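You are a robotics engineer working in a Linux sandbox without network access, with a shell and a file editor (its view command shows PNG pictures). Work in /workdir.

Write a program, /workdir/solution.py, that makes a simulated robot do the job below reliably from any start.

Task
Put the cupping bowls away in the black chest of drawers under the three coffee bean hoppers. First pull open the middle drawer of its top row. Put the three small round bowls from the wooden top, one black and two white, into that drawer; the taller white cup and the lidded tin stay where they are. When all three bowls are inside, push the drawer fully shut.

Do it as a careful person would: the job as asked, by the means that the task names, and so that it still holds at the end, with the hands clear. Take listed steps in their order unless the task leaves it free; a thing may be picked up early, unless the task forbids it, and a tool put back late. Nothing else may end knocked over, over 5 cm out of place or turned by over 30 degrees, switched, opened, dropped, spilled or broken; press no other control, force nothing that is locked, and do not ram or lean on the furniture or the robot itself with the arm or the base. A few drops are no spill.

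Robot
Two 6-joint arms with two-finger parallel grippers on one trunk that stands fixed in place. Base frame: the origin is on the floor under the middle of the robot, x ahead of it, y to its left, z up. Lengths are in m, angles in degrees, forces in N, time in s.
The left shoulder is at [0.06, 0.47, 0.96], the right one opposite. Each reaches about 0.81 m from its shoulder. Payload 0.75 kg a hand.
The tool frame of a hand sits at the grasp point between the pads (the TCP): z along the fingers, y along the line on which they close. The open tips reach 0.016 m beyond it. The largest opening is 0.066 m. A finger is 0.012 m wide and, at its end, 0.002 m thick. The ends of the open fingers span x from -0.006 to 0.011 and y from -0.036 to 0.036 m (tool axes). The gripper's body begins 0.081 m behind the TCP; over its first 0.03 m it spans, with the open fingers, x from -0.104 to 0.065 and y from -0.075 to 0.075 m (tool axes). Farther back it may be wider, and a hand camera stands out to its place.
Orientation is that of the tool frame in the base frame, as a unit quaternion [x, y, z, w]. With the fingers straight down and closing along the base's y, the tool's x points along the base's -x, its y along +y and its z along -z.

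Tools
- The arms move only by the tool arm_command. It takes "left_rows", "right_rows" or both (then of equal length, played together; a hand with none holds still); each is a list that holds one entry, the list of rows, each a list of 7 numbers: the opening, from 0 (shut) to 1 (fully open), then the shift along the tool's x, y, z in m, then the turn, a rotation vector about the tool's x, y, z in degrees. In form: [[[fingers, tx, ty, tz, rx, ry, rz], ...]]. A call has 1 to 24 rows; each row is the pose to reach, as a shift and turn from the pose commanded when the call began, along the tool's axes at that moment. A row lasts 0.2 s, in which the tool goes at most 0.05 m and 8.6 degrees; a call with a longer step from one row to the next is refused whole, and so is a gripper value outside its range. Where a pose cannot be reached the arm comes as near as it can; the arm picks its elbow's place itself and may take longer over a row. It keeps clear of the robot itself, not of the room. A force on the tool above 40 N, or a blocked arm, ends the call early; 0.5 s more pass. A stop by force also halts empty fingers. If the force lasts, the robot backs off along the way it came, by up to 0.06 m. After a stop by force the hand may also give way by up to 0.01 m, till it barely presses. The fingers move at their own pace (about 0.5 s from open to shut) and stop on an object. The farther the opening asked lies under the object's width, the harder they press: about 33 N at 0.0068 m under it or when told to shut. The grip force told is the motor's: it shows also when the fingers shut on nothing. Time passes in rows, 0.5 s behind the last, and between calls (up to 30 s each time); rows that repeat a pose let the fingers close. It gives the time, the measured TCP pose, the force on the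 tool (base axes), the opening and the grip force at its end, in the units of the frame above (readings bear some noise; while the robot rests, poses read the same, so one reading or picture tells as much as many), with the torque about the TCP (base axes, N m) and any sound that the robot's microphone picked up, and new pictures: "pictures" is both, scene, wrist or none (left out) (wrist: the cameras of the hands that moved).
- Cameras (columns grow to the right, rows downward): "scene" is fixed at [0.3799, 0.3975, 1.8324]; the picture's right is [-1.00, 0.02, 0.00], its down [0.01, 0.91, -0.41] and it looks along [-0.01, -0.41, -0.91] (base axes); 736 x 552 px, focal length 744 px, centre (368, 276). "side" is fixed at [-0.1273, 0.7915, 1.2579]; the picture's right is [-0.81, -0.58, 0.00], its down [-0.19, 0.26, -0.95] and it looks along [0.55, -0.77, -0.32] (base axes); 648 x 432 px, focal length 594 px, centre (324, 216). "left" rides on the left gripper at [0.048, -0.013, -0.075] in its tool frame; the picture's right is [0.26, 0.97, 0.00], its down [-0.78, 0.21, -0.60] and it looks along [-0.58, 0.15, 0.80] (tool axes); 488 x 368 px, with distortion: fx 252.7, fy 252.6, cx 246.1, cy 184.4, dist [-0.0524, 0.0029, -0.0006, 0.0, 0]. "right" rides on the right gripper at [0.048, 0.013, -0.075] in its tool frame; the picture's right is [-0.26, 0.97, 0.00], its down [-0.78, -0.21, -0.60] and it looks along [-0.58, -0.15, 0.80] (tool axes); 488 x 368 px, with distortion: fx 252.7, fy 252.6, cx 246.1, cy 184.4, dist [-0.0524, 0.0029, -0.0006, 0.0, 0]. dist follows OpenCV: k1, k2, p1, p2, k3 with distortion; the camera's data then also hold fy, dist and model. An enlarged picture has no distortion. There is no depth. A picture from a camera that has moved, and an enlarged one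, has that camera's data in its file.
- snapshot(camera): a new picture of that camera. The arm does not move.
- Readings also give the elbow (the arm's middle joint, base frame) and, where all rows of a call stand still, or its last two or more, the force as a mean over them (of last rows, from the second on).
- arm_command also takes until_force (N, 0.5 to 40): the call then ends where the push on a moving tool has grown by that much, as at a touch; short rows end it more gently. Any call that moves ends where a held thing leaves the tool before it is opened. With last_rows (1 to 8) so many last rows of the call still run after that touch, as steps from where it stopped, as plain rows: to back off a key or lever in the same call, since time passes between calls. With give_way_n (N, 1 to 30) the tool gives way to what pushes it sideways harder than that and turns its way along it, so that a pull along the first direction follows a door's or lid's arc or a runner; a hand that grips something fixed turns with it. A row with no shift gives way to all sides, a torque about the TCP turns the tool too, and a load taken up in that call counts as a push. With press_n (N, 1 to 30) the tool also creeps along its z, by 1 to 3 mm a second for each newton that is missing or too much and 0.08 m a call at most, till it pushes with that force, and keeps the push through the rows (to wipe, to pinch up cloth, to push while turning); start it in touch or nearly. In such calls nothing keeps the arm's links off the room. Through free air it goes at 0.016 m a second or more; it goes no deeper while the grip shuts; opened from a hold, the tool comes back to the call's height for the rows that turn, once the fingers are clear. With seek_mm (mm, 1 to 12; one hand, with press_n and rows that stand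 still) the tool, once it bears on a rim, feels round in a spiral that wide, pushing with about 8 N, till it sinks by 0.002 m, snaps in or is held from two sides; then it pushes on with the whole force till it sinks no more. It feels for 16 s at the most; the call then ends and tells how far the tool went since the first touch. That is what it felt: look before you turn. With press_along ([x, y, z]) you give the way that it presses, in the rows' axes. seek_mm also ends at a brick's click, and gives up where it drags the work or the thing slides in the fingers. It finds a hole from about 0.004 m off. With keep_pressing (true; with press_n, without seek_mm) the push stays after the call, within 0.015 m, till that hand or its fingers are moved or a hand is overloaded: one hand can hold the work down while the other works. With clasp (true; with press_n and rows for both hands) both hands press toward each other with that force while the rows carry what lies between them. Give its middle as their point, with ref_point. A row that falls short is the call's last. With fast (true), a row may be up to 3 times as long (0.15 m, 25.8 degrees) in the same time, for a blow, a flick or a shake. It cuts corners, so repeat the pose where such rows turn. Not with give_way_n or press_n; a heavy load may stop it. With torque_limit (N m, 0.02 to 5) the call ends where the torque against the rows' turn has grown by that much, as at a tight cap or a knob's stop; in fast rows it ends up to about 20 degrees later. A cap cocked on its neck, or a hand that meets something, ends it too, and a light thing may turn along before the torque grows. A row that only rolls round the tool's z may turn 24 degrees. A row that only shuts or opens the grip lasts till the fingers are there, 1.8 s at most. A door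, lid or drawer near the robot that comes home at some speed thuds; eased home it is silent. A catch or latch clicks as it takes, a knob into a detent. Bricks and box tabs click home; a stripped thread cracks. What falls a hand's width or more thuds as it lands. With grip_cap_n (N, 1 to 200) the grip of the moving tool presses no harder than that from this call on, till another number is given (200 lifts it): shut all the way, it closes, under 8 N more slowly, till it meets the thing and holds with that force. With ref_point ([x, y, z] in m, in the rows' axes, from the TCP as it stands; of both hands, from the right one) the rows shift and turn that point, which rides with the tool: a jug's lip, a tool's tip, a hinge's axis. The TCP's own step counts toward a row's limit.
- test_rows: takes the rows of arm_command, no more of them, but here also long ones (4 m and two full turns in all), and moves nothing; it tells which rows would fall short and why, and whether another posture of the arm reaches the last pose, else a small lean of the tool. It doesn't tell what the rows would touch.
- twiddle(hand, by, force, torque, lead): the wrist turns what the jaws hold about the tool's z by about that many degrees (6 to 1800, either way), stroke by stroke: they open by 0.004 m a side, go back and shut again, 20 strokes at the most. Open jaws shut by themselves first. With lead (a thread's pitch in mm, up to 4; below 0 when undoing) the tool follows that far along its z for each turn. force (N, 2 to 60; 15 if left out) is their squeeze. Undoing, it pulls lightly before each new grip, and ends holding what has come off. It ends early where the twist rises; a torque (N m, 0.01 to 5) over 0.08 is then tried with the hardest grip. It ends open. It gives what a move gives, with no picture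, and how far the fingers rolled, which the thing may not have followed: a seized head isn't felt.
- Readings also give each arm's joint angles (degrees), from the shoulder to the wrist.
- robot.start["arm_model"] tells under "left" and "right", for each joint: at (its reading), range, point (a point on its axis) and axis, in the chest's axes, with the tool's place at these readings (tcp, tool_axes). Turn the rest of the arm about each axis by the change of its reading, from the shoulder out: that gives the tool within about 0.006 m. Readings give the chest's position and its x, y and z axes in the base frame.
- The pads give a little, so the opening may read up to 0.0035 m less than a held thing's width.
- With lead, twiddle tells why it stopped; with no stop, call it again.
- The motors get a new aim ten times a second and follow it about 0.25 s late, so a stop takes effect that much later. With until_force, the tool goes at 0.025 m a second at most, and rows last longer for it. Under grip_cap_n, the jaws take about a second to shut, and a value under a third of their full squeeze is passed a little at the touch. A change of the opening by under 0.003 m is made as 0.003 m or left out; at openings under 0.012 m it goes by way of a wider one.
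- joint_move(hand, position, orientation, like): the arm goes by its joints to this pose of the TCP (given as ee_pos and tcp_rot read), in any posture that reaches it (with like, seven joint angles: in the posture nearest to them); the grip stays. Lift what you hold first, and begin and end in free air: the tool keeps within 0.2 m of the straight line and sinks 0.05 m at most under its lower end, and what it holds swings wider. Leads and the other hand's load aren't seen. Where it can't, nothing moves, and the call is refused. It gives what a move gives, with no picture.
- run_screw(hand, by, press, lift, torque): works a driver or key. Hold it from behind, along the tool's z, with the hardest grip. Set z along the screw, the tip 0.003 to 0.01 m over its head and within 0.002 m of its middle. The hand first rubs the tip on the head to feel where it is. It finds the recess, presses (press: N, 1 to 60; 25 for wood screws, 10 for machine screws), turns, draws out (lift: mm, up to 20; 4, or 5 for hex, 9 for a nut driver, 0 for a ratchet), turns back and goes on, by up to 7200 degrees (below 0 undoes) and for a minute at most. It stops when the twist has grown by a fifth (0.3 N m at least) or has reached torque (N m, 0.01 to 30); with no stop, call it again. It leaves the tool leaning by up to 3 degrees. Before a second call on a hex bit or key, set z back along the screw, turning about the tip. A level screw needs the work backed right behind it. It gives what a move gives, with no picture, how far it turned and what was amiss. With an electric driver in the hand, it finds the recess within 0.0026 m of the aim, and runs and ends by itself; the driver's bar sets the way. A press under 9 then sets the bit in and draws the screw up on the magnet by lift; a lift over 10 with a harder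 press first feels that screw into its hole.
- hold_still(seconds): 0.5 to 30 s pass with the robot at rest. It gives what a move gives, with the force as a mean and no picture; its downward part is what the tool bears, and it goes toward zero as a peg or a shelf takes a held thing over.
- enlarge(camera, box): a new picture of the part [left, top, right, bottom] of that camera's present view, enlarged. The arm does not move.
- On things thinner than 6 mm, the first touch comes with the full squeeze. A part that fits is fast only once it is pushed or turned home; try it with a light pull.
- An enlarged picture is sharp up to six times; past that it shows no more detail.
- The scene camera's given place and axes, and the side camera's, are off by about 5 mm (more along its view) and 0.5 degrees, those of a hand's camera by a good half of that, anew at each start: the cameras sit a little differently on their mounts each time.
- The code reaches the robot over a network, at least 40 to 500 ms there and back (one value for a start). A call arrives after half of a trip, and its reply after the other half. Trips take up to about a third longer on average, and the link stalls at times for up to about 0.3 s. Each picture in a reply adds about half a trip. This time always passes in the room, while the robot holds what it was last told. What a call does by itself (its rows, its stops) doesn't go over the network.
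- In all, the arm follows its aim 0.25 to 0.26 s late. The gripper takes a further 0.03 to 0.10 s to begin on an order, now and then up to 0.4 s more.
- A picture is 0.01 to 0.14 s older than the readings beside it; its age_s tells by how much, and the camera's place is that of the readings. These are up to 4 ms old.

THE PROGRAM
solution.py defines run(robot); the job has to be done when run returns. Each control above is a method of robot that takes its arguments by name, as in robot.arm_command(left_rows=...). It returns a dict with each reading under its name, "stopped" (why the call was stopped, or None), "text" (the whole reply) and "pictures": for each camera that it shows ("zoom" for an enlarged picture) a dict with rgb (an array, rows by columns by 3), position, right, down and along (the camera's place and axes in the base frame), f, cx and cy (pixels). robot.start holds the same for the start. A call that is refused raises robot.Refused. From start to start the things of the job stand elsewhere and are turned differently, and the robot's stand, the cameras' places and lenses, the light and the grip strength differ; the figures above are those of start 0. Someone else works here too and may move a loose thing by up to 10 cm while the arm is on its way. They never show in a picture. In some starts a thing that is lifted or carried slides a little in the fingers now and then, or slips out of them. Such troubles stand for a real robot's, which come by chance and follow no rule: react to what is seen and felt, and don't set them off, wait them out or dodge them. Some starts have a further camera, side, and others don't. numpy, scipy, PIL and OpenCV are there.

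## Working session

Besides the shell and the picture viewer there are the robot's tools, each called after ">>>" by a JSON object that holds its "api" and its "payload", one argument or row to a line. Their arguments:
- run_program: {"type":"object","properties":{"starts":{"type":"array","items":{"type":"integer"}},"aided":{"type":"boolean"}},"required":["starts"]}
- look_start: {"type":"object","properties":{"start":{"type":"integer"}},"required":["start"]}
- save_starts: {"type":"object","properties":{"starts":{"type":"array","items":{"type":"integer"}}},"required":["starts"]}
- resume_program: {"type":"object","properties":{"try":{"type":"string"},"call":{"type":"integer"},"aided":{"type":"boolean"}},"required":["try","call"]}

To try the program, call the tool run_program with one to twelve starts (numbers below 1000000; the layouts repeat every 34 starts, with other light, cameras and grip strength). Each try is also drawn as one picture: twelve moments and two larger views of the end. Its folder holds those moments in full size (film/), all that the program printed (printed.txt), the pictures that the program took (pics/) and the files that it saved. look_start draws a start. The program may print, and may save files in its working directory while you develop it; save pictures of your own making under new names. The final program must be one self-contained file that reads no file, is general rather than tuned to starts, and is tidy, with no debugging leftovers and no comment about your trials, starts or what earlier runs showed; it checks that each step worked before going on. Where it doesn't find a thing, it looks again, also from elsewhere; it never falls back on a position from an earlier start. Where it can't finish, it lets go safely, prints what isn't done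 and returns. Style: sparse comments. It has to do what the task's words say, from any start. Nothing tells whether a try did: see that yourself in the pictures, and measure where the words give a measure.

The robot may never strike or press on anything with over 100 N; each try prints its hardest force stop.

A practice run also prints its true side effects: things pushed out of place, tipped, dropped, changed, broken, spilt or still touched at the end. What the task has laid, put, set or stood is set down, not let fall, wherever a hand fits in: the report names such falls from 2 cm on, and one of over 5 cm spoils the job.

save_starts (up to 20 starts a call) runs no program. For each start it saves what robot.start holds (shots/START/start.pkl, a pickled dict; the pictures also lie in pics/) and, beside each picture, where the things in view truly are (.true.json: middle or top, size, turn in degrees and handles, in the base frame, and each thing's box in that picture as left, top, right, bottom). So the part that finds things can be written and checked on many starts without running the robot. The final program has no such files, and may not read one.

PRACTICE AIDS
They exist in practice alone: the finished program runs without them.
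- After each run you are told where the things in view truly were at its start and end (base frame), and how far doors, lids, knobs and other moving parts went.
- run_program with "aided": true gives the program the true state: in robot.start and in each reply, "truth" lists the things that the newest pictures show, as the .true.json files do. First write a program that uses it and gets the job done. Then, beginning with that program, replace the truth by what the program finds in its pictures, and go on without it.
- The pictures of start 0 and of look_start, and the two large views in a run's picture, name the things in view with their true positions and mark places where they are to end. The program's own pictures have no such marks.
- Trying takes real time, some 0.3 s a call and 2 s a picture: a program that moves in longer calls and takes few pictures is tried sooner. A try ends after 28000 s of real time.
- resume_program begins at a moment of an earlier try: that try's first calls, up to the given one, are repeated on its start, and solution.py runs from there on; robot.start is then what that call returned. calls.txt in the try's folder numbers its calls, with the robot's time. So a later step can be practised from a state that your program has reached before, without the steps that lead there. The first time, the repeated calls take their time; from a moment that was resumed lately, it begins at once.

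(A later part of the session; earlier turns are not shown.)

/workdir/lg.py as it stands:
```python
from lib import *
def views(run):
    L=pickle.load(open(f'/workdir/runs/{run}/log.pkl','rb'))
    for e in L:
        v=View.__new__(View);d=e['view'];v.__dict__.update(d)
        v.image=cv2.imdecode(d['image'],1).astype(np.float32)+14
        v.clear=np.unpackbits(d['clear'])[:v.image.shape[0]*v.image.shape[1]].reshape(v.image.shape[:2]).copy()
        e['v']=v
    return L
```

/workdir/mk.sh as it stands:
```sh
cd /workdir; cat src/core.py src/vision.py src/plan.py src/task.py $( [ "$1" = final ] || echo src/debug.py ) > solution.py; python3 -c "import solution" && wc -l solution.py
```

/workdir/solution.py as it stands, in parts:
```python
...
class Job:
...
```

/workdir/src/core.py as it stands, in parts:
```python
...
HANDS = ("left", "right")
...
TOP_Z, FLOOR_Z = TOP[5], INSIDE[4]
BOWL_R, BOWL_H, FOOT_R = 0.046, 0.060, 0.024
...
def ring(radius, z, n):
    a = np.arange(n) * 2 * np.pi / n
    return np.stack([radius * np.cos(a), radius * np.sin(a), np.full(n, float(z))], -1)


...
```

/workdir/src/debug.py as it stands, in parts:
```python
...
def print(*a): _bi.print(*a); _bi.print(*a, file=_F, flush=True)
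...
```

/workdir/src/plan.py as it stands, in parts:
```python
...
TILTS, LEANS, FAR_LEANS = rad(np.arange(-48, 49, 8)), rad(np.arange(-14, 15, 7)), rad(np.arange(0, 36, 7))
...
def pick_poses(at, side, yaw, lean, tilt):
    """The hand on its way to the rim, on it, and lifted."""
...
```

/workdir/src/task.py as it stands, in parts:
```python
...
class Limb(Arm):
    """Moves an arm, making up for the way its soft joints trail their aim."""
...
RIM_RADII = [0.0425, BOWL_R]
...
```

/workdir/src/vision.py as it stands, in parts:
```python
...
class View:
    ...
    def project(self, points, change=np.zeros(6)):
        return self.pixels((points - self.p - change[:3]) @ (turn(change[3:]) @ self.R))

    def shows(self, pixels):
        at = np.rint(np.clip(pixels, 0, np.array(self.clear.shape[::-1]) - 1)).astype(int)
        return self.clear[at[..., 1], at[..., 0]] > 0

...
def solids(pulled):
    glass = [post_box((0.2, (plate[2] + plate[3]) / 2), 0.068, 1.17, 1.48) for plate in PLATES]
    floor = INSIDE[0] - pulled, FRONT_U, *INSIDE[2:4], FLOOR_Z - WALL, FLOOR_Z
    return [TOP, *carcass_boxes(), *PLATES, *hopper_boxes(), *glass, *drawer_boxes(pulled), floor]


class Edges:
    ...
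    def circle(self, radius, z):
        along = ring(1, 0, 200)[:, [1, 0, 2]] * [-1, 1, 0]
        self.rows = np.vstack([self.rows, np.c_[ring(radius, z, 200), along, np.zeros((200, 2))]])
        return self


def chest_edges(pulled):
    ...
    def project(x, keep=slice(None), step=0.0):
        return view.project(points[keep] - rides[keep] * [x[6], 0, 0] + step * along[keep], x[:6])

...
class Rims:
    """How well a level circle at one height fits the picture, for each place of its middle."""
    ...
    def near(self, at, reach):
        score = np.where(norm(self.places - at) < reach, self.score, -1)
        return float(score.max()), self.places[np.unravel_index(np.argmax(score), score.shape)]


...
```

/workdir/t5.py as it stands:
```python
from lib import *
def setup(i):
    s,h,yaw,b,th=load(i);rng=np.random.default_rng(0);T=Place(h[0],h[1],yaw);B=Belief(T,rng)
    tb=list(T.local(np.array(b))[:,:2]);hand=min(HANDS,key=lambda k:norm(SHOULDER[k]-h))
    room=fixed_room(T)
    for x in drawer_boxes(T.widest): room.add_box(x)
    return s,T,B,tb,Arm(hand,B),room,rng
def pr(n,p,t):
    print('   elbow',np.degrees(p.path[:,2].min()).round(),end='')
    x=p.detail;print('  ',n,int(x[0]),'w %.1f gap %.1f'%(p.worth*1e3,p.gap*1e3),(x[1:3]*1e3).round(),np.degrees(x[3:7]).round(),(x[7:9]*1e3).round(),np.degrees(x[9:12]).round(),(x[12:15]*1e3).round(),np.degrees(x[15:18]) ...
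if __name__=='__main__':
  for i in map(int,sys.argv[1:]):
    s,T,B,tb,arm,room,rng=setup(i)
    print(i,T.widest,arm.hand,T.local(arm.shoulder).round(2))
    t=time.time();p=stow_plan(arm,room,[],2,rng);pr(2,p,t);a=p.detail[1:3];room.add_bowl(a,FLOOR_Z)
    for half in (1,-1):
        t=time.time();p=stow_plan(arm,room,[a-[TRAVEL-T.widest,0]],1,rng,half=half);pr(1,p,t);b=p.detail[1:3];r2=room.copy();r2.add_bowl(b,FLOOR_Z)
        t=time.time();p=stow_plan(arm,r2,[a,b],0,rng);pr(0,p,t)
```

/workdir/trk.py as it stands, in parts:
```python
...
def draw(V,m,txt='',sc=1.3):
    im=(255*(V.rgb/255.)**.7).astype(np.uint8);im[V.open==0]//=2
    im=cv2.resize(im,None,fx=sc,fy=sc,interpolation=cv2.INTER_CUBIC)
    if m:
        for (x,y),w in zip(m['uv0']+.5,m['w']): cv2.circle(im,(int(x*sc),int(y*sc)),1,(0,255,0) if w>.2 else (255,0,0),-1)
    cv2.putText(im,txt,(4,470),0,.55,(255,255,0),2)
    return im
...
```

View /workdir/view/f3019.png

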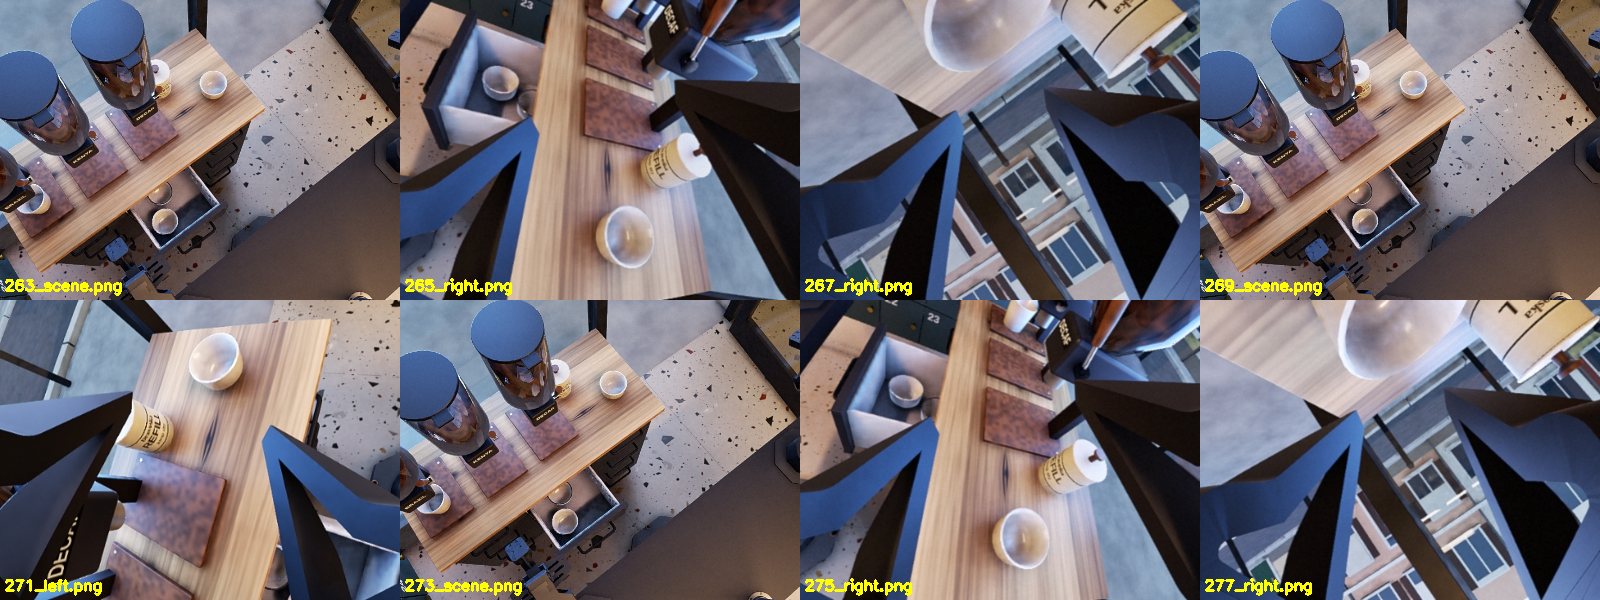

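```bash
cd /workdir; cat > t20.py <<'EOF'
from t5 import *
import re,glob,collections
s,T,B,tb,arm,room,rng=setup(27)
class R_: start=s
for hand in HANDS:
    l=Limb(hand,B,R_)
    print(hand,'width',l.width,'tilts',np.degrees(TILTS).round())
    for side in (1,-1):
        for stage in (0,1):
            row=[]
            for t in TILTS:
                p,R=pick_poses(np.zeros(2),side,0.,0.,t)
                X=(ring(BOWL_R,TOP_Z+BOWL_H,48)-p[stage])@R[0]
                row.append(l.lens.shows(l.lens.project(X)).mean())
            print('  side',side,'stage',stage,np.round(row,2))
S=collections.defaultdict(list)
for f in glob.glob('runs/0[12]*/log.txt'):
    cur=None
    for line in open(f):
        m=re.search(r'TAKE (\w+) \d (\S+) (\S+)',line)
        if m: cur=(m[1],int(float(m[2])),int(round(np.degrees(float(m[3]))/16)*16));n=0
        m=re.search(r'near (\S+)',line)
        if m and cur and n<2: S[cur+(n,)].append(float(m[1]));n+=1
for k in sorted(S):
    if k[3]==0: a,b=np.array(S[k]),np.array(S.get(k[:3]+(1,),[np.nan]));a2=a[a>=.06];print(k[:3],len(a),'low',int((a<.06).sum()),np.percentile(a2,[0,20,50]).round(2) if len(a2) else '',np.percentile(b,[0,20,50]).round(2))
EOF
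python3 t20.py
```

```text
left width 0.0659 tilts [-48. -40. -32. -24. -16.  -8.   0.   8.  16.  24.  32.  40.  48.]
  side 1 stage 0 [0.77 0.81 0.83 0.83 0.85 0.88 0.88 0.94 0.96 1.   1.   1.   1.  ]
  side 1 stage 1 [0.73 0.75 0.77 0.81 0.81 0.81 0.83 0.85 0.85 0.88 0.92 0.94 1.  ]
  side -1 stage 0 [0.73 0.77 0.77 0.79 0.81 0.83 0.71 0.67 0.67 0.67 0.69 0.65 0.6 ]
  side -1 stage 1 [0.71 0.73 0.75 0.75 0.77 0.71 0.65 0.62 0.6  0.6  0.65 0.69 0.73]
right width 0.0659 tilts [-48. -40. -32. -24. -16.  -8.   0.   8.  16.  24.  32.  40.  48.]
  side 1 stage 0 [0.73 0.73 0.77 0.79 0.81 0.79 0.69 0.65 0.65 0.67 0.67 0.62 0.6 ]
  side 1 stage 1 [0.71 0.73 0.75 0.75 0.77 0.67 0.62 0.62 0.6  0.6  0.6  0.67 0.71]
  side -1 stage 0 [0.77 0.81 0.83 0.83 0.85 0.88 0.88 0.92 0.96 1.   1.   0.98 0.96]
  side -1 stage 1 [0.73 0.75 0.79 0.81 0.81 0.83 0.83 0.83 0.85 0.85 0.92 0.94 1.  ]
('left', -1, 16) 18 low 0 [0.18 0.2  0.23] [0.16 0.17 0.18]
('left', -1, 32) 10 low 1 [0.14 0.17 0.19] [0.12 0.15 0.16]
('left', -1, 48) 22 low 1 [0.29 0.31 0.33] [0.27 0.29 0.3 ]
('left', 1, -48) 1 low 0 [0.33 0.33 0.33] [0.26 0.26 0.26]
('left', 1, -32) 2 low 1 [0.27 0.27 0.27] [0.24 0.24 0.24]
('left', 1, 16) 14 low 1 [0.25 0.28 0.3 ] [0.01 0.22 0.28]
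('left', 1, 32) 13 low 0 [0.1  0.2  0.26] [0.17 0.21 0.25]
('left', 1, 48) 13 low 0 [0.16 0.23 0.32] [0.19 0.25 0.3 ]
('right', -1, -48) 5 low 0 [0.25 0.28 0.29] [0.24 0.25 0.26]
('right', -1, -32) 2 low 0 [0.27 0.28 0.29] [0.28 0.28 0.28]
('right', -1, 16) 21 low 0 [0.19 0.26 0.29] [-0.04  0.22  0.26]
('right', -1, 32) 14 low 1 [0.27 0.32 0.35] [0.21 0.26 0.3 ]
('right', -1, 48) 13 low 1 [0.06 0.44 0.46] [0.33 0.39 0.41]
('right', 1, -48) 8 low 1 [0.24 0.25 0.29] [0.23 0.24 0.27]
('right', 1, -32) 1 low 0 [0.33 0.33 0.33] [0.32 0.32 0.32]
('right', 1, 0) 3 low 0 [0.21 0.22 0.23] [0.16 0.18 0.21]
('right', 1, 16) 22 low 0 [0.14 0.2  0.22] [0.13 0.16 0.19]
('right', 1, 32) 10 low 0 [0.21 0.22 0.25] [0.16 0.18 0.2 ]
('right', 1, 48) 20 low 1 [0.1  0.15 0.2 ] [0.02 0.15 0.18]
```

```bash
cd /workdir; cp solution.py solution_027.py.txt; rm -rf src_bak5; cp -r src src_bak5; sh mk.sh; cat >> solution.py <<'EOF'
_ach = Job.achieve
Job.achieve = lambda s, step, tries: _ach(s, step, min(tries, 6))
EOF
```

```text
1645 solution.py
```

>>> {"api": "run_program", "payload": {
  "starts": [3019]
}}

```text
start 3019: the program ran to its end; ended at 388 s after 145 calls; force stops 0; side effects: none; picture: runs/028_start3019/film.png
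truly, at the start (base frame, m): top spare lid drawer middle [0.623, 0.285, 0.754], slid to 0.0 (shut 0.0, open 0.218); cupping bowl middle [0.57, 0.06, 0.93], turned 90.0 degrees; cupping bowl middle [0.55, 0.18, 0.93], turned 90.0 degrees; cupping bowl middle [0.653, -0.066, 0.93], turned 46.0 degrees; decaf bean bin lever middle [0.645, 0.154, 1.166], turned to -0.0 degrees (shut 0.0, open 50.0); kenya bean bin lever middle [0.645, 0.364, 1.166], turned to -0.0 degrees (shut 0.0, open 50.0)
truly, at the end (base frame, m): top spare lid drawer middle [0.408, 0.285, 0.754], slid to 0.215 (shut 0.0, open 0.218); cupping bowl middle [0.408, 0.34, 0.726], turned -121.0 degrees; inside of the top spare lid drawer top [0.463, 0.285, 0.696], turned -90.0 degrees; cupping bowl middle [0.515, 0.308, 0.726], turned -175.0 degrees; cupping bowl middle [0.653, -0.066, 0.93], turned 46.0 degrees; brazil bean bin lever middle [0.645, 0.574, 1.166], turned to -0.0 degrees (shut 0.0, open 50.0); kenya bean bin lever middle [0.645, 0.364, 1.166], turned to -0.0 degrees (shut 0.0, open 50.0)
truly, parts that move: top spare lid drawer slides from 0 (shut) to 218 (open) mm: 0 at the start, 0 to 215 on the way, 215 at the end; decaf bean bin lever turns from 0 (shut) to 50 (open) degrees: -0 at the start, -0 to -0 on the way, -0 at the end; kenya bean bin lever turns from 0 (shut) to 50 (open) degrees: -0 at the start, -0 to -0 on the way, -0 at the end; brazil bean bin lever turns from 0 (shut) to 50 (open) degrees: -0 at the start, -0 to -0 on the way, -0 at the end; decaf bean bin hopper lid turns from 0 (shut) to 100 (open) degrees: -0 at the start, -0 to -0 on the way, -0 at the end; top sachet drawer slides from 0 (shut) to 218 (open) mm: 0 at the start, 0 to 0 on the way, 0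 at the end; second spare lid drawer slides from 0 (shut) to 218 (open) mm: 0 at the start, 0 to 0 on the way, 0 at the end; top napkin drawer slides from 0 (shut) to 218 (open) mm: 0 at the start, 0 to 0 on the way, 0 at the end
Trying again: the bowl is no longer where it was seen
Trying again: the bowl is no longer where it was seen
Trying again: the bowl is no longer where it was seen
Trying again: the bowl is no longer where it was seen
Not done: the bowl is no longer where it was seen. 2 of 3 bowls are in the drawer, which stands 0.214 m open.
cpu 120 looks 46 MB 278
```

```bash
cd /workdir; grep -E "TAKE|near|look.*right|bowls \[|hop" runs/028_start3019/log.txt | tail -22 | cut -c1-150; cat > t21.py <<'EOF'
from lg import *
L=views('028_start3019')
E=[e for e in L if e['step']=='take' and e['hand']=='right'][-2:]
ims=[]
for e in E:
    v=e['v'];at=e['bowls'][0]
    r=Rims(v,np.repeat(at,2)+[-.03,.03,-.03,.03],TOP_Z+BOWL_H,RIM_RADII,solids(0));print(v.p,at,r.near(at,.02),r.near(at,.05))
    im=draw(v,chest_edges(e['pulled']),solids(e['pulled']),sc=1.3)
    for x,y in v.project(ring(BOWL_R,.96,48)+[*at,0])*1.3: cv2.circle(im,(int(x),int(y)),1,(255,0,0),-1)
    ims.append(im)
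cv2.imwrite('view/f3019.png',np.hstack(ims)[...,::-1])
EOF
python3 t21.py
```

```text
 271.9     near -0.02 [160, -341] moved [-9, 10]
 285.0  bowls [[169, -350]] tin [288, -206] base [[656, -62]]
 285.0   hop (np.float64(0.009186743577468362), 'right', np.int64(3), np.int64(12))
 303.6   look 34 right sc 46 chg [0, 4, -2] [-2, -4, -1] pulled 214 place [488, 288] -0.1 off [0, 22, -11, -18, 10, -54]
 303.6  bowls [[169, -351]] tin [288, -206] base [[657, -63]]
 303.6 TAKE right 0 1 0.8377580409572782
 308.6   look 35 right sc 20 chg [0, -1, -2] [-1, 3, -2] pulled 214 place [488, 288] -0.1 off [0, 23, -11, -17, 10, -56]
 308.6     near -0.03 [169, -336] moved [0, 15]
 321.4  bowls [[169, -350]] tin [288, -206] base [[656, -62]]
 321.4   hop (np.float64(0.009287681470308723), 'right', np.int64(3), np.int64(12))
 339.4   look 39 right sc 48 chg [-2, 3, 0] [-2, -3, -2] pulled 214 place [488, 288] -0.1 off [0, 23, -12, -18, 10, -56]
 339.4  bowls [[169, -351]] tin [288, -206] base [[657, -63]]
 339.4 TAKE right 0 1 0.8377580409572782
 344.3   look 40 right sc 21 chg [0, -1, -1] [0, 2, -2] pulled 214 place [488, 288] -0.1 off [-1, 23, -12, -18, 11, -56]
 344.3     near -0.02 [168, -334] moved [-1, 16]
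 357.9  bowls [[169, -350]] tin [288, -206] base [[656, -62]]
 357.9   hop (np.float64(0.009219283232719859), 'right', np.int64(3), np.int64(12))
 377.4   look 44 right sc 49 chg [-2, 2, 0] [-2, -2, -2] pulled 214 place [488, 288] -0.1 off [-1, 23, -12, -18, 11, -56]
 377.4  bowls [[169, -351]] tin [288, -206] base [[657, -63]]
 377.4 TAKE right 0 1 0.8377580409572782
 382.3   look 45 right sc 20 chg [0, -1, -1] [2, 4, -2] pulled 214 place [488, 288] -0.1 off [-1, 24, -13, -17, 11, -56]
 382.3     near -0.02 [169, -337] moved [0, 14]
[ 0.05640633 -0.39759159  1.02848634] [ 0.16938149 -0.35063149] (-0.020460426807403564, array([ 0.16813149, -0.33438149])) (0.02030802331864834, array([ 0.13938149, -0.35688149]))
[ 0.05755074 -0.39645595  1.03001375] [ 0.16936807 -0.35061807] (-0.022766049951314926, array([ 0.16936807, -0.33561807])) (0.028823621571063995, array([ 0.13936807, -0.35561807]))
```

View /workdir/view/f3019.png

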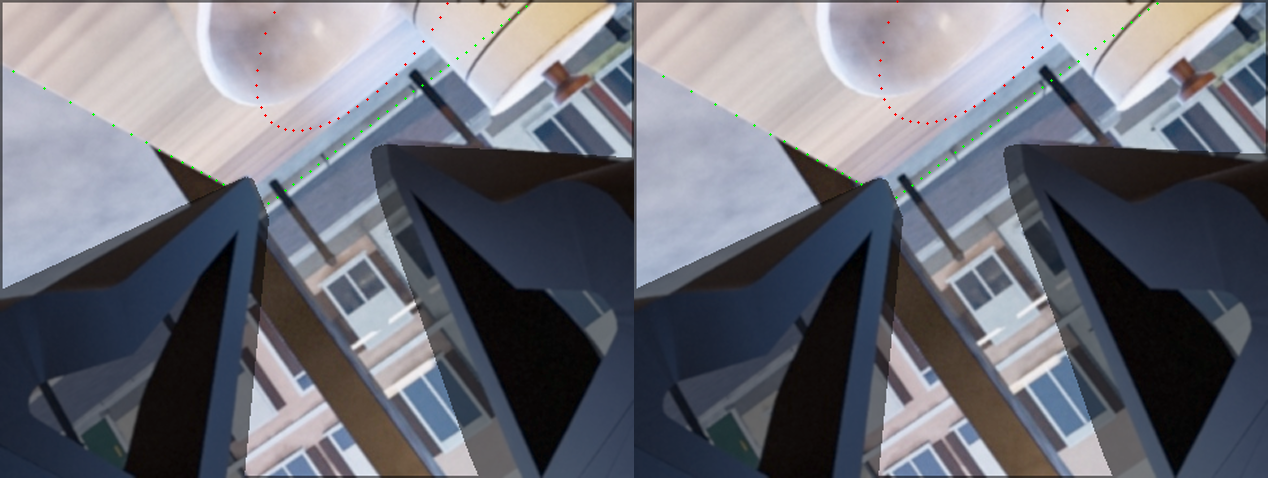

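```bash
cd /workdir && wc -l src/*.py && cat src/task.py
```

```text
   51 src/a0.py
   89 src/collect.py
  281 src/core.py
   69 src/debug.py
  339 src/plan.py
  604 src/task.py
  352 src/vision.py
 1785 total


# ---------------------------------------------------------------- moving

QUICK, STEADY, SLOW = 0.035, 0.02, 0.008


class Limb(Arm):
    """Moves an arm, making up for the way its soft joints trail their aim."""

    def __init__(self, hand, belief, robot):
        super().__init__(hand, belief)
        self.robot, self.opening, self.grip, self.way_out, self.parked = robot, 1.0, None, None, False
        self.lag = rad([[-0.2, -1.2, -0.7, -0.4, -0.4, -0.4], [0.2, 0.4, 0.4, 0.4, 0.4, 0.4]])
        self.read(robot.start)
        self.aim = self.q
        self.lens = self.view(robot.start["pictures"][hand])
        p, R = forward(self.shoulder, self.q)[:2]
        self.lens.p, self.lens.R = (self.lens.p - p) @ R, R.T @ self.lens.R

    def read(self, reply):
        R = Rotation.from_quat(reply[f"{self.hand}_tcp_rot"]).as_matrix()
        self.q = inverse(self.shoulder, np.array(reply[f"{self.hand}_ee_pos"]), R)
        self.width, self.force = reply[f"{self.hand}_width"], np.array(reply[f"{self.hand}_force"])
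        self.angles = reply[f"{self.hand}_joint angles"]

    @property
    def holds(self):
        return self.opening == 0 and 0.0015 < self.width < 0.016

    def view(self, picture):
        view, (p, R) = View(picture), forward(self.shoulder, self.q)[:2]
        for finger in np.split(fingers(self.width / JAW), 2):
            view.cover(placed(finger, p, R))
        return view

    def send(self, aims):
        (p0, R0), (p, R) = (forward(self.shoulder, q)[:2] for q in (self.aim, aims))
        rows = np.c_[np.full(len(p), self.opening), (p - p0) @ R0, np.degrees(turn_of(R0.T @ R))]
        reply = self.robot.arm_command(**{f"{self.hand}_rows": [rows.tolist()]})
        self.read(reply)
        halt = reply["stopped"] or next((reply[key] for key in reply if "out of reach" in key), None)
        self.aim = aims[-1]
        if halt:
            self.anchor()
        return halt

    def anchor(self):
        """Tells the arm to stay where it is, so that its aim is known exactly."""
        self.aim = self.q + self.lag.mean(0)
        p, R = forward(self.shoulder, self.aim)[:2]
        try:
            self.read(self.robot.joint_move(hand=self.hand, position=p.tolist(), like=list(self.angles),
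                                            orientation=Rotation.from_matrix(R).as_quat().tolist()))
        except self.robot.Refused:
            self.aim = self.q

    def follow(self, path, pace, free=True):
        """Runs along a joint path, going on where friction explains a halt; gives the reason if it ends early."""
        halt = self.run_along(path, pace, free)
        for _ in range(4):
            if not (halt and free and "force" in halt and self.q[2] < STRETCHED):
                break
            path = resample(path, 0.02)
            path = path[np.argmin(norm(path - self.q)):]
            halt = self.run_along(path, min(pace, 0.012), free)
        return halt

    def run_along(self, path, pace, free):
        start, lead = self.q, self.aim - self.q
        path, aims = resample([start, *path], 0.004), [self.aim]
        for q, step in zip(path[1:], np.diff(path, axis=0)):
            lead = np.clip(lead + 6 * step, np.minimum(self.lag[0], lead), np.maximum(self.lag[1], lead))
            aims.append(q + lead)
        p, R = forward(self.shoulder, aims)[:2]
        turns = norm(turn_of(np.swapaxes(R[:-1], 1, 2) @ R[1:]))
        rows = np.r_[0, np.cumsum(np.maximum(norm(np.diff(p, axis=0)) / pace, turns / min(0.12, 5 * pace)) + 1e-9)]
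        marks = np.linspace(0, rows[-1], int(rows[-1]) + 2)[1:]
        aims = np.stack([np.interp(marks, rows, joint) for joint in np.transpose(aims)], 1)
        for first in range(0, len(aims), 24):
            halt = self.send(aims[first:first + 24])
            if halt:
                return halt
        for way, edge in zip((-1, 1), self.lag):
            moved = free & (way * (path[-1] - path[max(len(path) - 12, 0)]) > 0.003) & (np.abs(self.q - start) > 0.002)
            edge[moved] = np.clip(self.aim - self.q, -0.06, 0.06)[moved]
        self.lag[:] = np.sort(self.lag, 0)
        return None

    def move(self, path, pace, within=None):
        halt = self.follow(path, pace)
        for _ in range(3 if within else 0):
            marks = [placed(RAIL[[0, -1]] * [[0], [1]], *self.pose(q)) for q in (self.q, path[-1])]
            if not halt and norm(marks[0] - marks[1]).max() > within:
                halt = self.follow(path[-1:], SLOW)
        if halt:
            raise Halted(f"the {self.hand} arm was halted: {halt}")

    @property
    def u(self):
        return self.pose(self.q)[0][0]

    def press(self, way, force, goal):
        """Leads the hand along u by small steps; tells whether it met that force before it passed the goal."""
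        for _ in range(20):
            if way * (self.u - goal) > 0:
                return False
            p, R = self.pose(self.aim)
            step = self.joints(p + [way * 0.001, 0, 0], R) - self.aim
            firm = -way * self.force @ self.belief.place.R[:, 0] > force or norm(self.force) > 32
            if firm or self.send(self.aim + step[None] * 0.008 / np.abs(step[:3]).max()):
                break
        return True

    def jaws(self, opening):
        self.opening = opening
        self.send(np.array([self.aim] * 2))

    def back_out(self):
        """Goes back along the way that led into a narrow place."""
        path, self.way_out = self.way_out, None
        if path is not None:
            path = resample(path, 0.02)
            self.follow(path[np.argmin(norm(path - self.q)):], 0.012)


# ---------------------------------------------------------------- the job

COUNT = 3
RIM_RADII = [0.0425, BOWL_R]
TOP_AREA = np.array([0.0, 0.41, -0.46, 0.2])


def grid_points(u0, u1, v0, v1, z):
    return level_grid(u0, u1, v0, v1, z, 0.035).reshape(-1, 3)


class Job:
    def __init__(self, robot):
        self.robot, self.rng = robot, np.random.default_rng(0)
        self.limbs = {hand: Limb(hand, None, robot) for hand in HANDS}
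        self.pulled, self.bowls, self.tin, self.stowed = 0.0, None, None, []
        self.main = self.belief = self.fixed = self.refuge = None
        self.drawer = Room()
        for box in [*drawer_boxes(0), handle_box(0)]:
            self.drawer.add_box(box)

    # ------------------------------------------------------------ what is where

    def room(self, limb, drawer=True, without=None):
        room = self.fixed.copy()
        if drawer:
            for box in [*drawer_boxes(self.pulled), handle_box(0) - np.array([1, 1, 0, 0, 0, 0]) * self.pulled]:
                room.add_box(box)
        for at in self.stowed:
            room.add_bowl(at + [TRAVEL - self.pulled, 0], FLOOR_Z)
        if self.bowls is None:
            room.add_box((*TOP[:4], TOP_Z, KNOB_Z))
        else:
            room.add_post(self.tin, TIN_R + 0.003, TOP_Z, LID_Z)
            room.add_post(self.tin, 0.014, LID_Z, KNOB_Z)
        for k, at in enumerate(self.bowls or []):
            if k != without:
                room.add_bowl(at, TOP_Z)
        for other in self.limbs.values():
            if other is not limb:
                hand = placed(other.shape(1), *other.pose(other.q))
                room.add_box(np.c_[hand.min(0), hand.max(0)].ravel())
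                for point in resample(other.skeleton(other.q), 0.07):
                    room.add_post(point, 0.05, point[2] - 0.05, point[2] + 0.05)
        return room

    def sight_blocks(self):
        return solids(self.pulled) + ([] if self.tin is None else [post_box(self.tin, 0.035, TOP_Z, LID_Z - 0.005)])

    def scene_view(self, picture):
        view = View(picture)
        for limb in self.limbs.values():
            p, R, elbow, wrist = forward(limb.shoulder, limb.q)
            for part in (fingers(limb.width / JAW), RAIL, MOTOR, BLOCK):
                view.cover(placed(part, p, R))
            for a, b in ((limb.shoulder, elbow), (elbow, wrist)):
                view.cover(np.vstack([end + way * 0.04 * np.eye(3) for end in (a, b) for way in (1, -1)]))
        return view

    def look(self, limb=None, pulls=None, slide=0.0015):
        """A new picture from that hand, or else of the scene, set into the furniture frame."""
        name = limb.hand if limb else "scene"
        picture = self.robot.snapshot(camera=name)["pictures"][name]
        view = limb.view(picture) if limb else self.scene_view(picture)
        if limb and limb.grip:
            self.check_grip(limb, view)
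            view.cover(placed(limb.grip.points, *forward(limb.shoulder, limb.q)[:2]))
        clutter = [post_box(at, 0.04, TOP_Z, TOP_Z + BOWL_H) for at in self.bowls or []]
        pulled = self.belief.observe(view, name, limb and limb.q, pulls or [self.pulled], slide, clutter)[1]
        self.pulled = float(np.clip(pulled, 0, TRAVEL))
        return view

    def find_chest(self):
        picture = self.robot.start["pictures"]["scene"]
        rivals = [[score, Belief(place, self.rng)] for score, place in chest_guesses(self.scene_view(picture))]
        for parked in (False, True):
            for rival in rivals:
                rival[0] += rival[1].observe(self.scene_view(picture), "scene", None, [0.0])[0]
            score, self.belief = max(rivals, key=lambda rival: rival[0])
            self.fixed = fixed_room(self.belief.place)
            for limb in self.limbs.values():
                limb.belief = self.belief
            self.main = min(self.limbs.values(), key=lambda limb: norm(limb.shoulder - self.belief.place.origin))
            if not parked:
                for limb in sorted(self.limbs.values(), key=lambda limb: abs(limb.q[0])):
                    self.park(limb)
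                picture = self.robot.snapshot(camera="scene")["pictures"]["scene"]
        if score < 100:
            raise Trouble("the chest of drawers is not to be seen")

    def look_round(self, limb, targets):
        """Yields the scene's picture, then the hand's from places that show what has been seen least."""
        weights = np.ones(len(targets))
        for camera in (None, limb, limb, limb, limb):
            if camera:
                room = self.room(limb)
                self.go(limb, viewpoint(limb, limb.lens, room, limb.q, targets, weights, self.sight_blocks(),
                                        self.rng).path, 1.0, room)
            view = self.look(camera)
            seen = view.shows(view.project(targets)) & ~hidden(view.p, targets, self.sight_blocks())
            weights[seen] *= 0.15 if camera else 0.5
            yield view

    def survey(self, limb):
        """Finds the tin and the bowls that still stand on the top."""
        wanted, views, rims = COUNT - len(self.stowed), [], []
        targets = np.vstack([grid_points(0.03, 0.37, -0.43, -0.08, TOP_Z + BOWL_H),
                             grid_points(0.03, 0.1, -0.06, 0.16, TOP_Z + BOWL_H)])
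        if self.tin is None:
            targets = np.vstack([targets, grid_points(0.26, 0.4, -0.4, -0.18, LID_Z)])
        for view in self.look_round(limb, targets):
            views.append(view)
            rims.append(Rims(view, TOP_AREA, TOP_Z + BOWL_H, RIM_RADII, solids(0)))
            if len(views) == 1:
                continue
            # A rim and the lid look alike, so the bowls are blanked out before the lid is sought.
            bowls = rounds_in(rims, 0.2 + 0.04 * len(views))[:wanted]
            blanks = [BOWL + [*at, TOP_Z + BOWL_H] for at in bowls]
            lids = [Rims(view.without(blanks), TOP_AREA, LID_Z, [TIN_R], solids(0)) for view in views]
            tins = rounds_in(lids, (0.14 if self.tin is None else 0.3) + 0.02 * len(views))
            tin = tins[0] if tins else self.tin
            bowls = [at for at in bowls if tin is None or norm(at - tin) > 0.07]
            if tin is not None and len(bowls) == wanted:
                break
        if tin is None:
            raise Trouble("the tin is not to be seen")
        self.tin, self.bowls = tin, sorted(bowls, key=norm)

    def take_stock(self):
        self.measure_drawer(0.0)
        self.survey(self.main)
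        return True

    def inspect_drawer(self, count):
        """Looks for that many bowls in the open drawer, most keenly for the newest."""
        area = np.array([INSIDE[0] - TRAVEL + 0.03, INSIDE[1] - TRAVEL - 0.03, -0.085, 0.085])
        spots = self.stowed + (self.stowed[-1:] if len(self.stowed) == count else [*CORNERS, (0, 0)])
        rims = []
        for view in self.look_round(self.main, np.vstack([BOWL[:24:2] + [*at, FLOOR_Z + BOWL_H] for at in spots])):
            rims.append(Rims(view, area, FLOOR_Z + BOWL_H, RIM_RADII, solids(self.pulled)))
            bowls = rounds_in(rims, 0.15 + 0.03 * len(rims))[:count]
            if len(rims) > 1 and len(bowls) == count:
                break
        self.stowed = [at - [TRAVEL - self.pulled, 0] for at in bowls]

    # ------------------------------------------------------------ free moves

    def go(self, limb, goal, opening, room=None):
        room = room or self.room(limb)
        limb.opening, limb.parked = opening, False
        path = route(limb, room, limb.q, goal, max(opening, limb.width / JAW), self.rng, limb.grip)
        if path is None:
            raise Trouble(f"the {limb.hand} arm has no free way")
        limb.move(path, STEADY if limb.grip else QUICK)

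    def park(self, limb):
        room = self.room(limb)
        goals = rad([(swing, -30, 105, 0, 105, 0) for swing in (0, 15, -15, 30, -30)])
        gaps = np.minimum(limb.clearance(room, goals, limb.shape(1)), 0.05)
        self.go(limb, goals[np.argmax(gaps)], 1.0, room)
        limb.parked = True

    # ------------------------------------------------------------ the drawer

    def stroke(self, planner, opening):
        """Brings the hand before the drawer, checks the aim by its camera, and gives the rest of the path."""
        limb = self.main
        plan = planner(limb, self.room(limb, drawer=False))
        if plan.gap < 0.002:
            raise Trouble("the hand has no room at the drawer")
        p, R = limb.pose(plan.path)
        self.go(limb, plan.path[0], opening)
        self.look(limb)
        limb.move(limb.joints(p, R)[:1], SLOW, 0.004)
        limb.way_out = limb.joints(p, R)[2::-1]
        limb.move(limb.joints(p, R)[:2], 0.012, 0.003)
        return plan, p, R

    def measure_drawer(self, felt, stop=None, held=False):
        """Looks how far the drawer is open; tells whether it is at the stop that the hand has felt."""
        self.pulled = float(np.clip(felt, 0, TRAVEL)) if stop is None else stop
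        edge = np.linspace((-self.pulled, -0.16, 0.83), (-self.pulled, 0.16, 0.83), 12)
        limb, room = self.main, self.room(self.main)
        targets = np.vstack([edge, edge + [0.045, 0, 0.04], edge * [0, 1, 0] + [0, 0, TOP_Z]])
        self.go(limb, viewpoint(limb, limb.lens, room, limb.q, targets, np.ones(len(targets)), solids(self.pulled),
                                self.rng).path, 1.0, room)
        others = [] if held else [x for x in (0, *np.linspace(0.075, TRAVEL, 6)) if abs(x - self.pulled) > 0.02]
        self.look(limb, [self.pulled] + others, 0.006 if stop is None else 0.002)
        return stop is not None and abs(self.pulled - stop) < 0.008

    def drive(self, path, way, to_stop):
        """Takes the drawer along the hand's path and eases it to its end; tells whether a stop was felt there."""
        limb, path = self.main, resample(path, 0.004)
        u = limb.pose(path)[0][:, 0]
        first = min(np.searchsorted(way * u, way * limb.u + 0.005), len(path) - 2)
        ease = max(np.searchsorted(way * u, way * u[-1] - 0.03), first + 1)
        halt = limb.follow(path[first:ease], 0.009, free=False) or limb.follow(path[ease:], 0.002, free=False)
        firm = to_stop and (halt or limb.press(way, 20 if way > 0 else 17, u[-1] + way * 0.016))
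        if firm and not halt and way > 0 and limb.u < u[-1] - 0.002:
            limb.press(way, 30, u[-1])
        return bool(firm) and way * (u[-1] - limb.u) < 0.005

    def unlatch(self):
        """Pulls till the catch lets go. Rocking the hand on the bar gets round the joints' friction."""
        limb = self.main
        goal, (p, R) = limb.u - 0.01, limb.pose(limb.aim)
        rolls = rot(1, rad(np.arange(-18, 7, 4))) @ R
        here = np.tile(limb.pose(limb.q)[0], (len(rolls), 1))
        rolls = rolls[limb.judge(self.room(limb, drawer=False), here, rolls, limb.shape(0.1))[0] > 0.003]
        limb.press(-1, 27, goal)
        for force in (25, 28, 31, 31):
            if limb.u < goal or not limb.holds or len(rolls) < 2:
                break
            limb.send(np.linspace(limb.aim, limb.joints(p, rolls[0]), 7)[1:])
            limb.press(-1, force, goal)
            if limb.u > goal:
                limb.send(limb.joints(np.tile(limb.pose(limb.aim)[0], (len(rolls), 1)), rolls))
        return limb.u < goal

    def pull_handle(self):
        limb = self.main
        _, p, R = self.stroke(lambda arm, room: pull_plan(arm, room, self.drawer, self.pulled, self.rng), WIDE)
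        self.look(limb)
        path = limb.joints(p, R)
        limb.move(path[1:2], SLOW, 0.003)
        limb.move(path[2:3], SLOW, 0.002)
        limb.jaws(0.0)
        if not limb.holds:
            raise Trouble("the fingers missed the handle")
        limb.way_out = None
        loose = self.pulled > 0.02 or self.unlatch()
        at_stop = loose and self.drive(path[2:-1], -1, -p[-2, 0] > TRAVEL - 0.002)
        limb.anchor()
        held, (p, R) = limb.holds, limb.pose(limb.q)
        limb.jaws(0.4)
        limb.follow([limb.joints(p - 0.032 * R[:, 2], R), limb.joints(p - 0.034 * R[:, 2] + 0.02 * UP, R)], SLOW)
        return self.measure_drawer(-p[0], TRAVEL if at_stop else None, held)

    def shove(self, way):
        limb, pulled, stop = self.main, self.pulled, 0.0 if way > 0 else TRAVEL
        plan, p, R = self.stroke(lambda arm, room: shove_plan(arm, room, self.drawer, pulled, way, self.rng), 0.0)
        limb.way_out, goal = None, pulled - way * plan.detail[-1]
        at_stop = self.drive(limb.joints(p, R)[1:-2], way, abs(goal - stop) < 0.002)
        here, R = limb.pose(limb.q)
        limb.follow(limb.joints(here + p[-2:] - p[-3], np.array([R] * 2)), 0.012)
        return self.measure_drawer(goal + p[-3, 0] - here[0], stop if at_stop else None)

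    def open_drawer(self):
        def wide():
            return self.pulled > self.belief.place.widest - 0.005

        return wide() or (self.pull_handle() if self.pulled < 0.11 else self.shove(-1)) or wide()

    # ------------------------------------------------------------ the bowls

    def check_grip(self, limb, view):
        """Measures in the hand's picture how the bowl hangs in the fingers."""
        grip, (p, R) = limb.grip, forward(limb.shoulder, limb.q)[:2]
        given = view.p, view.R
        view.p, view.R = ((view.p - p) @ R - grip.p) @ grip.R, grip.R.T @ R.T @ view.R
        arm = view.p - np.array([0, -grip.side * PINCH_R, -0.01])
        swing = np.r_[np.cross(np.eye(3), arm).T, np.eye(3)]
        spread = np.diag(np.r_[0.003, 0.002, 0.005, [1e-3] * 4] ** 2)
        spread[:6, :6] += swing @ np.diag([0.08, 0.15, 0.05]) ** 2 @ swing.T
        edges = Edges().circle(RIM_RADII[0], -0.001).circle(RIM_RADII[1], -0.002)
        match = align(view, edges, [], spread, self.rng)
        if match.score > 5:
            back = turn(match.change[3:6]).T
            axis = grip.R @ back[:, 2]
            centre = grip.p + grip.R @ (view.p - back @ (view.p + match.change[:3]))
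            limb.grip = Grip(grip.side, np.arctan2(-axis[0], -axis[2]), np.arcsin(axis[1]), centre)
        view.p, view.R = given

    def picks(self, limb, room, at, far=False):
        return {side: pick_choices(limb, room, at, side, far=far) for side in (1, -1)}

    def order_front(self):
        """The front corner to fill first: the one that leaves the easier way into the other."""
        def last_worth(corner):
            room = self.room(self.main)
            room.add_bowl(corner + [TRAVEL - self.pulled, 0], FLOOR_Z)
            return stow_plan(self.main, room, [], 0, self.rng).worth

        return np.sign(max(CORNERS, key=last_worth)[1])

    def next_bowl(self):
        """Takes one bowl to the drawer or, where no grip suits both places, to a handier spot on the top."""
        main = self.main
        self.survey(main)
        if len(self.bowls) + len(self.stowed) < COUNT:
            self.inspect_drawer(COUNT - len(self.bowls))
        if len(self.stowed) == COUNT:
            return True
        if not self.bowls:
            raise Trouble("a bowl is to be seen neither on the top nor in the drawer")
        to_come = COUNT - 1 - len(self.stowed)
        half = self.order_front() if to_come == 1 else 0
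        direct = []
        for k, at in enumerate(self.bowls):
            room = self.room(main, without=k)
            picks = self.picks(main, room, at)
            if best_of(picks[1] + picks[-1]).gap > 0.003:
                direct.append((stow_plan(main, room, self.stowed, to_come, self.rng, picks, half=half), k))
                if direct[-1][0].gap > 0.011:
                    break
        plan, k = max(direct, key=lambda pair: pair[0].worth, default=(None, None))
        gap = plan.gap if plan else -1
        if gap < 0.008:
            ideal = stow_plan(main, self.room(main), self.stowed, to_come, self.rng, half=half)
            if self.relay(ideal, max(gap, 0.001)) or gap < 0.002 and self.relay(ideal, -0.001, far=True):
                return False
        if gap < 0.002:
            raise Trouble("no bowl can be brought into the drawer")
        self.take(main, k, plan.detail[0], plan.detail[4])
        self.stow(plan, to_come)
        return len(self.stowed) == COUNT

    def relay(self, ideal, to_beat, far=False):
        last = (ideal.detail[0] < 0) * len(TILTS) + np.argmin(np.abs(TILTS - ideal.detail[4]))
        for k, at in enumerate(self.bowls if ideal.gap > to_beat + 0.002 else []):
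            others = self.bowls[:k] + self.bowls[k + 1:]
            places = [at] + [spot for spot in SPOTS if all(norm(spot - other) > 0.115 for other in others)]
            choices = {}
            for hand, limb in self.limbs.items():
                room = self.room(limb, without=k)
                choices[hand] = [sum(self.picks(limb, room, place, far and place is at).values(), [])
                                 for place in places]
            tables = {hand: np.array([[pick.worth for pick in row] for row in rows]) for hand, rows in choices.items()}
            worth, hand, to, index = relay_hop(tables, tables[self.main.hand][:, last])
            if worth > to_beat:
                limb, detail = self.limbs[hand], choices[hand][to][index].detail
                if limb is not self.main:
                    self.park(self.main)
                    self.survey(limb)
                    k = int(np.argmin(norm(np.array(self.bowls) - at)))
                self.take(limb, k, detail[0], detail[3], (places[to], detail) if far else None)
                self.set_down(limb, places[to], detail)
                return True
        return False

    def take(self, limb, k, side, tilt, refuge=None):
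        """Pinches the rim and lifts. A far bowl can't be put back level, so it comes with a place of refuge."""
        at = self.bowls[k]
        pick, = pick_choices(limb, self.room(limb, without=k), at, side, np.array([tilt]), far=bool(refuge))
        if pick.gap < 0.002:
            raise Trouble("the hand has no room at the bowl")

        def way():
            p, R = pick_poses(at, *pick.detail)
            return limb.joints(p, np.broadcast_to(R, (len(p), 3, 3)))

        self.go(limb, way()[0], WIDE)
        for stage in (0, 1):
            area = np.repeat(at, 2) + [-0.03, 0.03, -0.03, 0.03]
            rims = Rims(self.look(limb), area, TOP_Z + BOWL_H, RIM_RADII, solids(0))
            score, found = rims.near(at, 0.02)
            if score < 0.06:
                raise Trouble("the bowl is no longer where it was seen")
            at = self.bowls[k] = found
            limb.way_out = way()[2::-1]
            limb.move(way()[stage:stage + 2], SLOW, 0.002)
        limb.jaws(0.0)
        if not limb.holds:
            raise Trouble("the fingers missed the rim")
        del self.bowls[k]
        limb.grip, limb.way_out, self.refuge = Grip(side, tilt), None, refuge or (at, pick.detail)
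        limb.move(way()[3:], SLOW, 0.006)
        self.look(limb)
        if not limb.holds:
            raise Trouble("the bowl slipped from the fingers")
        if limb.grip.p @ limb.grip.R[:, 2] < -0.006:
            raise Trouble("the bowl has slid toward the fingertips")

    def set_down(self, limb, at, detail):
        grip = limb.grip
        R = attitude(detail[1], grip.lean + detail[0] * detail[2], grip.tilt)
        p = resting(at[None], TOP_Z, grip, R[None])[0]
        self.go(limb, limb.joints(p + LIFT * UP, R), 0.0)
        self.look(limb)
        p = resting(at[None], TOP_Z, limb.grip, R[None])[0]
        limb.move([limb.joints(p + 0.012 * UP, R)], SLOW, 0.003)
        limb.follow([limb.joints(p, R)], 0.004, free=False)
        limb.jaws(0.5)
        limb.grip = None
        self.bowls.append(at)
        limb.move([limb.joints(p + 0.065 * unit(UP - R[:, 2]), R)], 0.012)

    def stow(self, plan, to_come):
        limb = self.main
        room = self.room(limb)

        def fitted():
            yaw, half = plan.detail[3], np.sign(plan.detail[2]) * (to_come == 1)
            return stow_search(limb, room, self.stowed, to_come, self.rng, limb.grip.side, (yaw - 0.4, yaw + 0.4),
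                               grip=limb.grip, seed=plan.detail, half=half).run(25)

        plan = fitted()
        if plan.gap < 0.006:
            plan = best_of([plan, stow_plan(limb, room, self.stowed, to_come, self.rng, grip=limb.grip)])
        if plan.gap < 0.001:
            raise Trouble("the bowl hangs badly for the drawer")
        self.go(limb, plan.path[-1], 0.0, room)
        self.look(limb)
        plan = fitted()
        p, R = limb.pose(plan.path)
        limb.way_out = plan.path
        limb.move(plan.path[:6:-1], 0.012, 0.003)
        self.look(limb)
        path = limb.way_out = limb.joints(p, R)
        limb.move(path[7:1:-1], SLOW, 0.002)
        if not limb.holds:
            raise Trouble("the bowl slipped from the fingers")
        limb.follow(path[1::-1], 0.005, free=False)
        limb.jaws(AJAR)
        limb.grip = None
        limb.move(path[:3], 0.005)
        limb.back_out()
        self.stowed.append(plan.detail[1:3])
        self.inspect_drawer(len(self.stowed))

    # ------------------------------------------------------------ the whole

    def recover(self):
        """Leaves narrow places and sets down what is still held."""
        for limb in self.limbs.values():
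            if not limb.holds:
                limb.grip = None
            if limb.way_out is not None and not limb.grip:
                limb.jaws(max(limb.opening, AJAR))
            limb.back_out()
            if limb.grip:
                self.set_down(limb, *self.refuge)
            if limb is not self.main and not limb.parked:
                self.park(limb)

    def achieve(self, step, tries):
        """Repeats the step till it tells that its aim is reached."""
        last = None
        for _ in range(tries):
            try:
                self.recover()
                if isinstance(last, Halted):
                    self.measure_drawer(self.pulled)
                last = None
                if step():
                    return
            except (Trouble, self.robot.Refused) as trouble:
                print("Trying again:", trouble)
                last = trouble
        raise Trouble(last or "the tries are used up")

    def run(self):
        for limb in self.limbs.values():
            limb.anchor()
        self.find_chest()
        self.achieve(self.take_stock, 3)
        self.achieve(self.open_drawer, 6)
        self.achieve(self.next_bowl, 16)
        self.achieve(lambda: self.shove(1), 5)

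    def withdraw(self):
        for step in (self.recover, lambda: self.park(self.main)) if self.main else ():
            try:
                step()
            except (Trouble, self.robot.Refused) as trouble:
                print("While withdrawing:", trouble)


def run(robot):
    job = Job(robot)
    try:
        job.run()
        outcome = "Done: the three bowls are in the drawer and it is shut."
    except (Trouble, robot.Refused) as trouble:
        outcome = (f"Not done: {trouble}. {len(job.stowed)} of {COUNT} bowls are in the drawer, "
                   f"which stands {job.pulled:.3f} m open.")
    job.withdraw()
    print(outcome)
```

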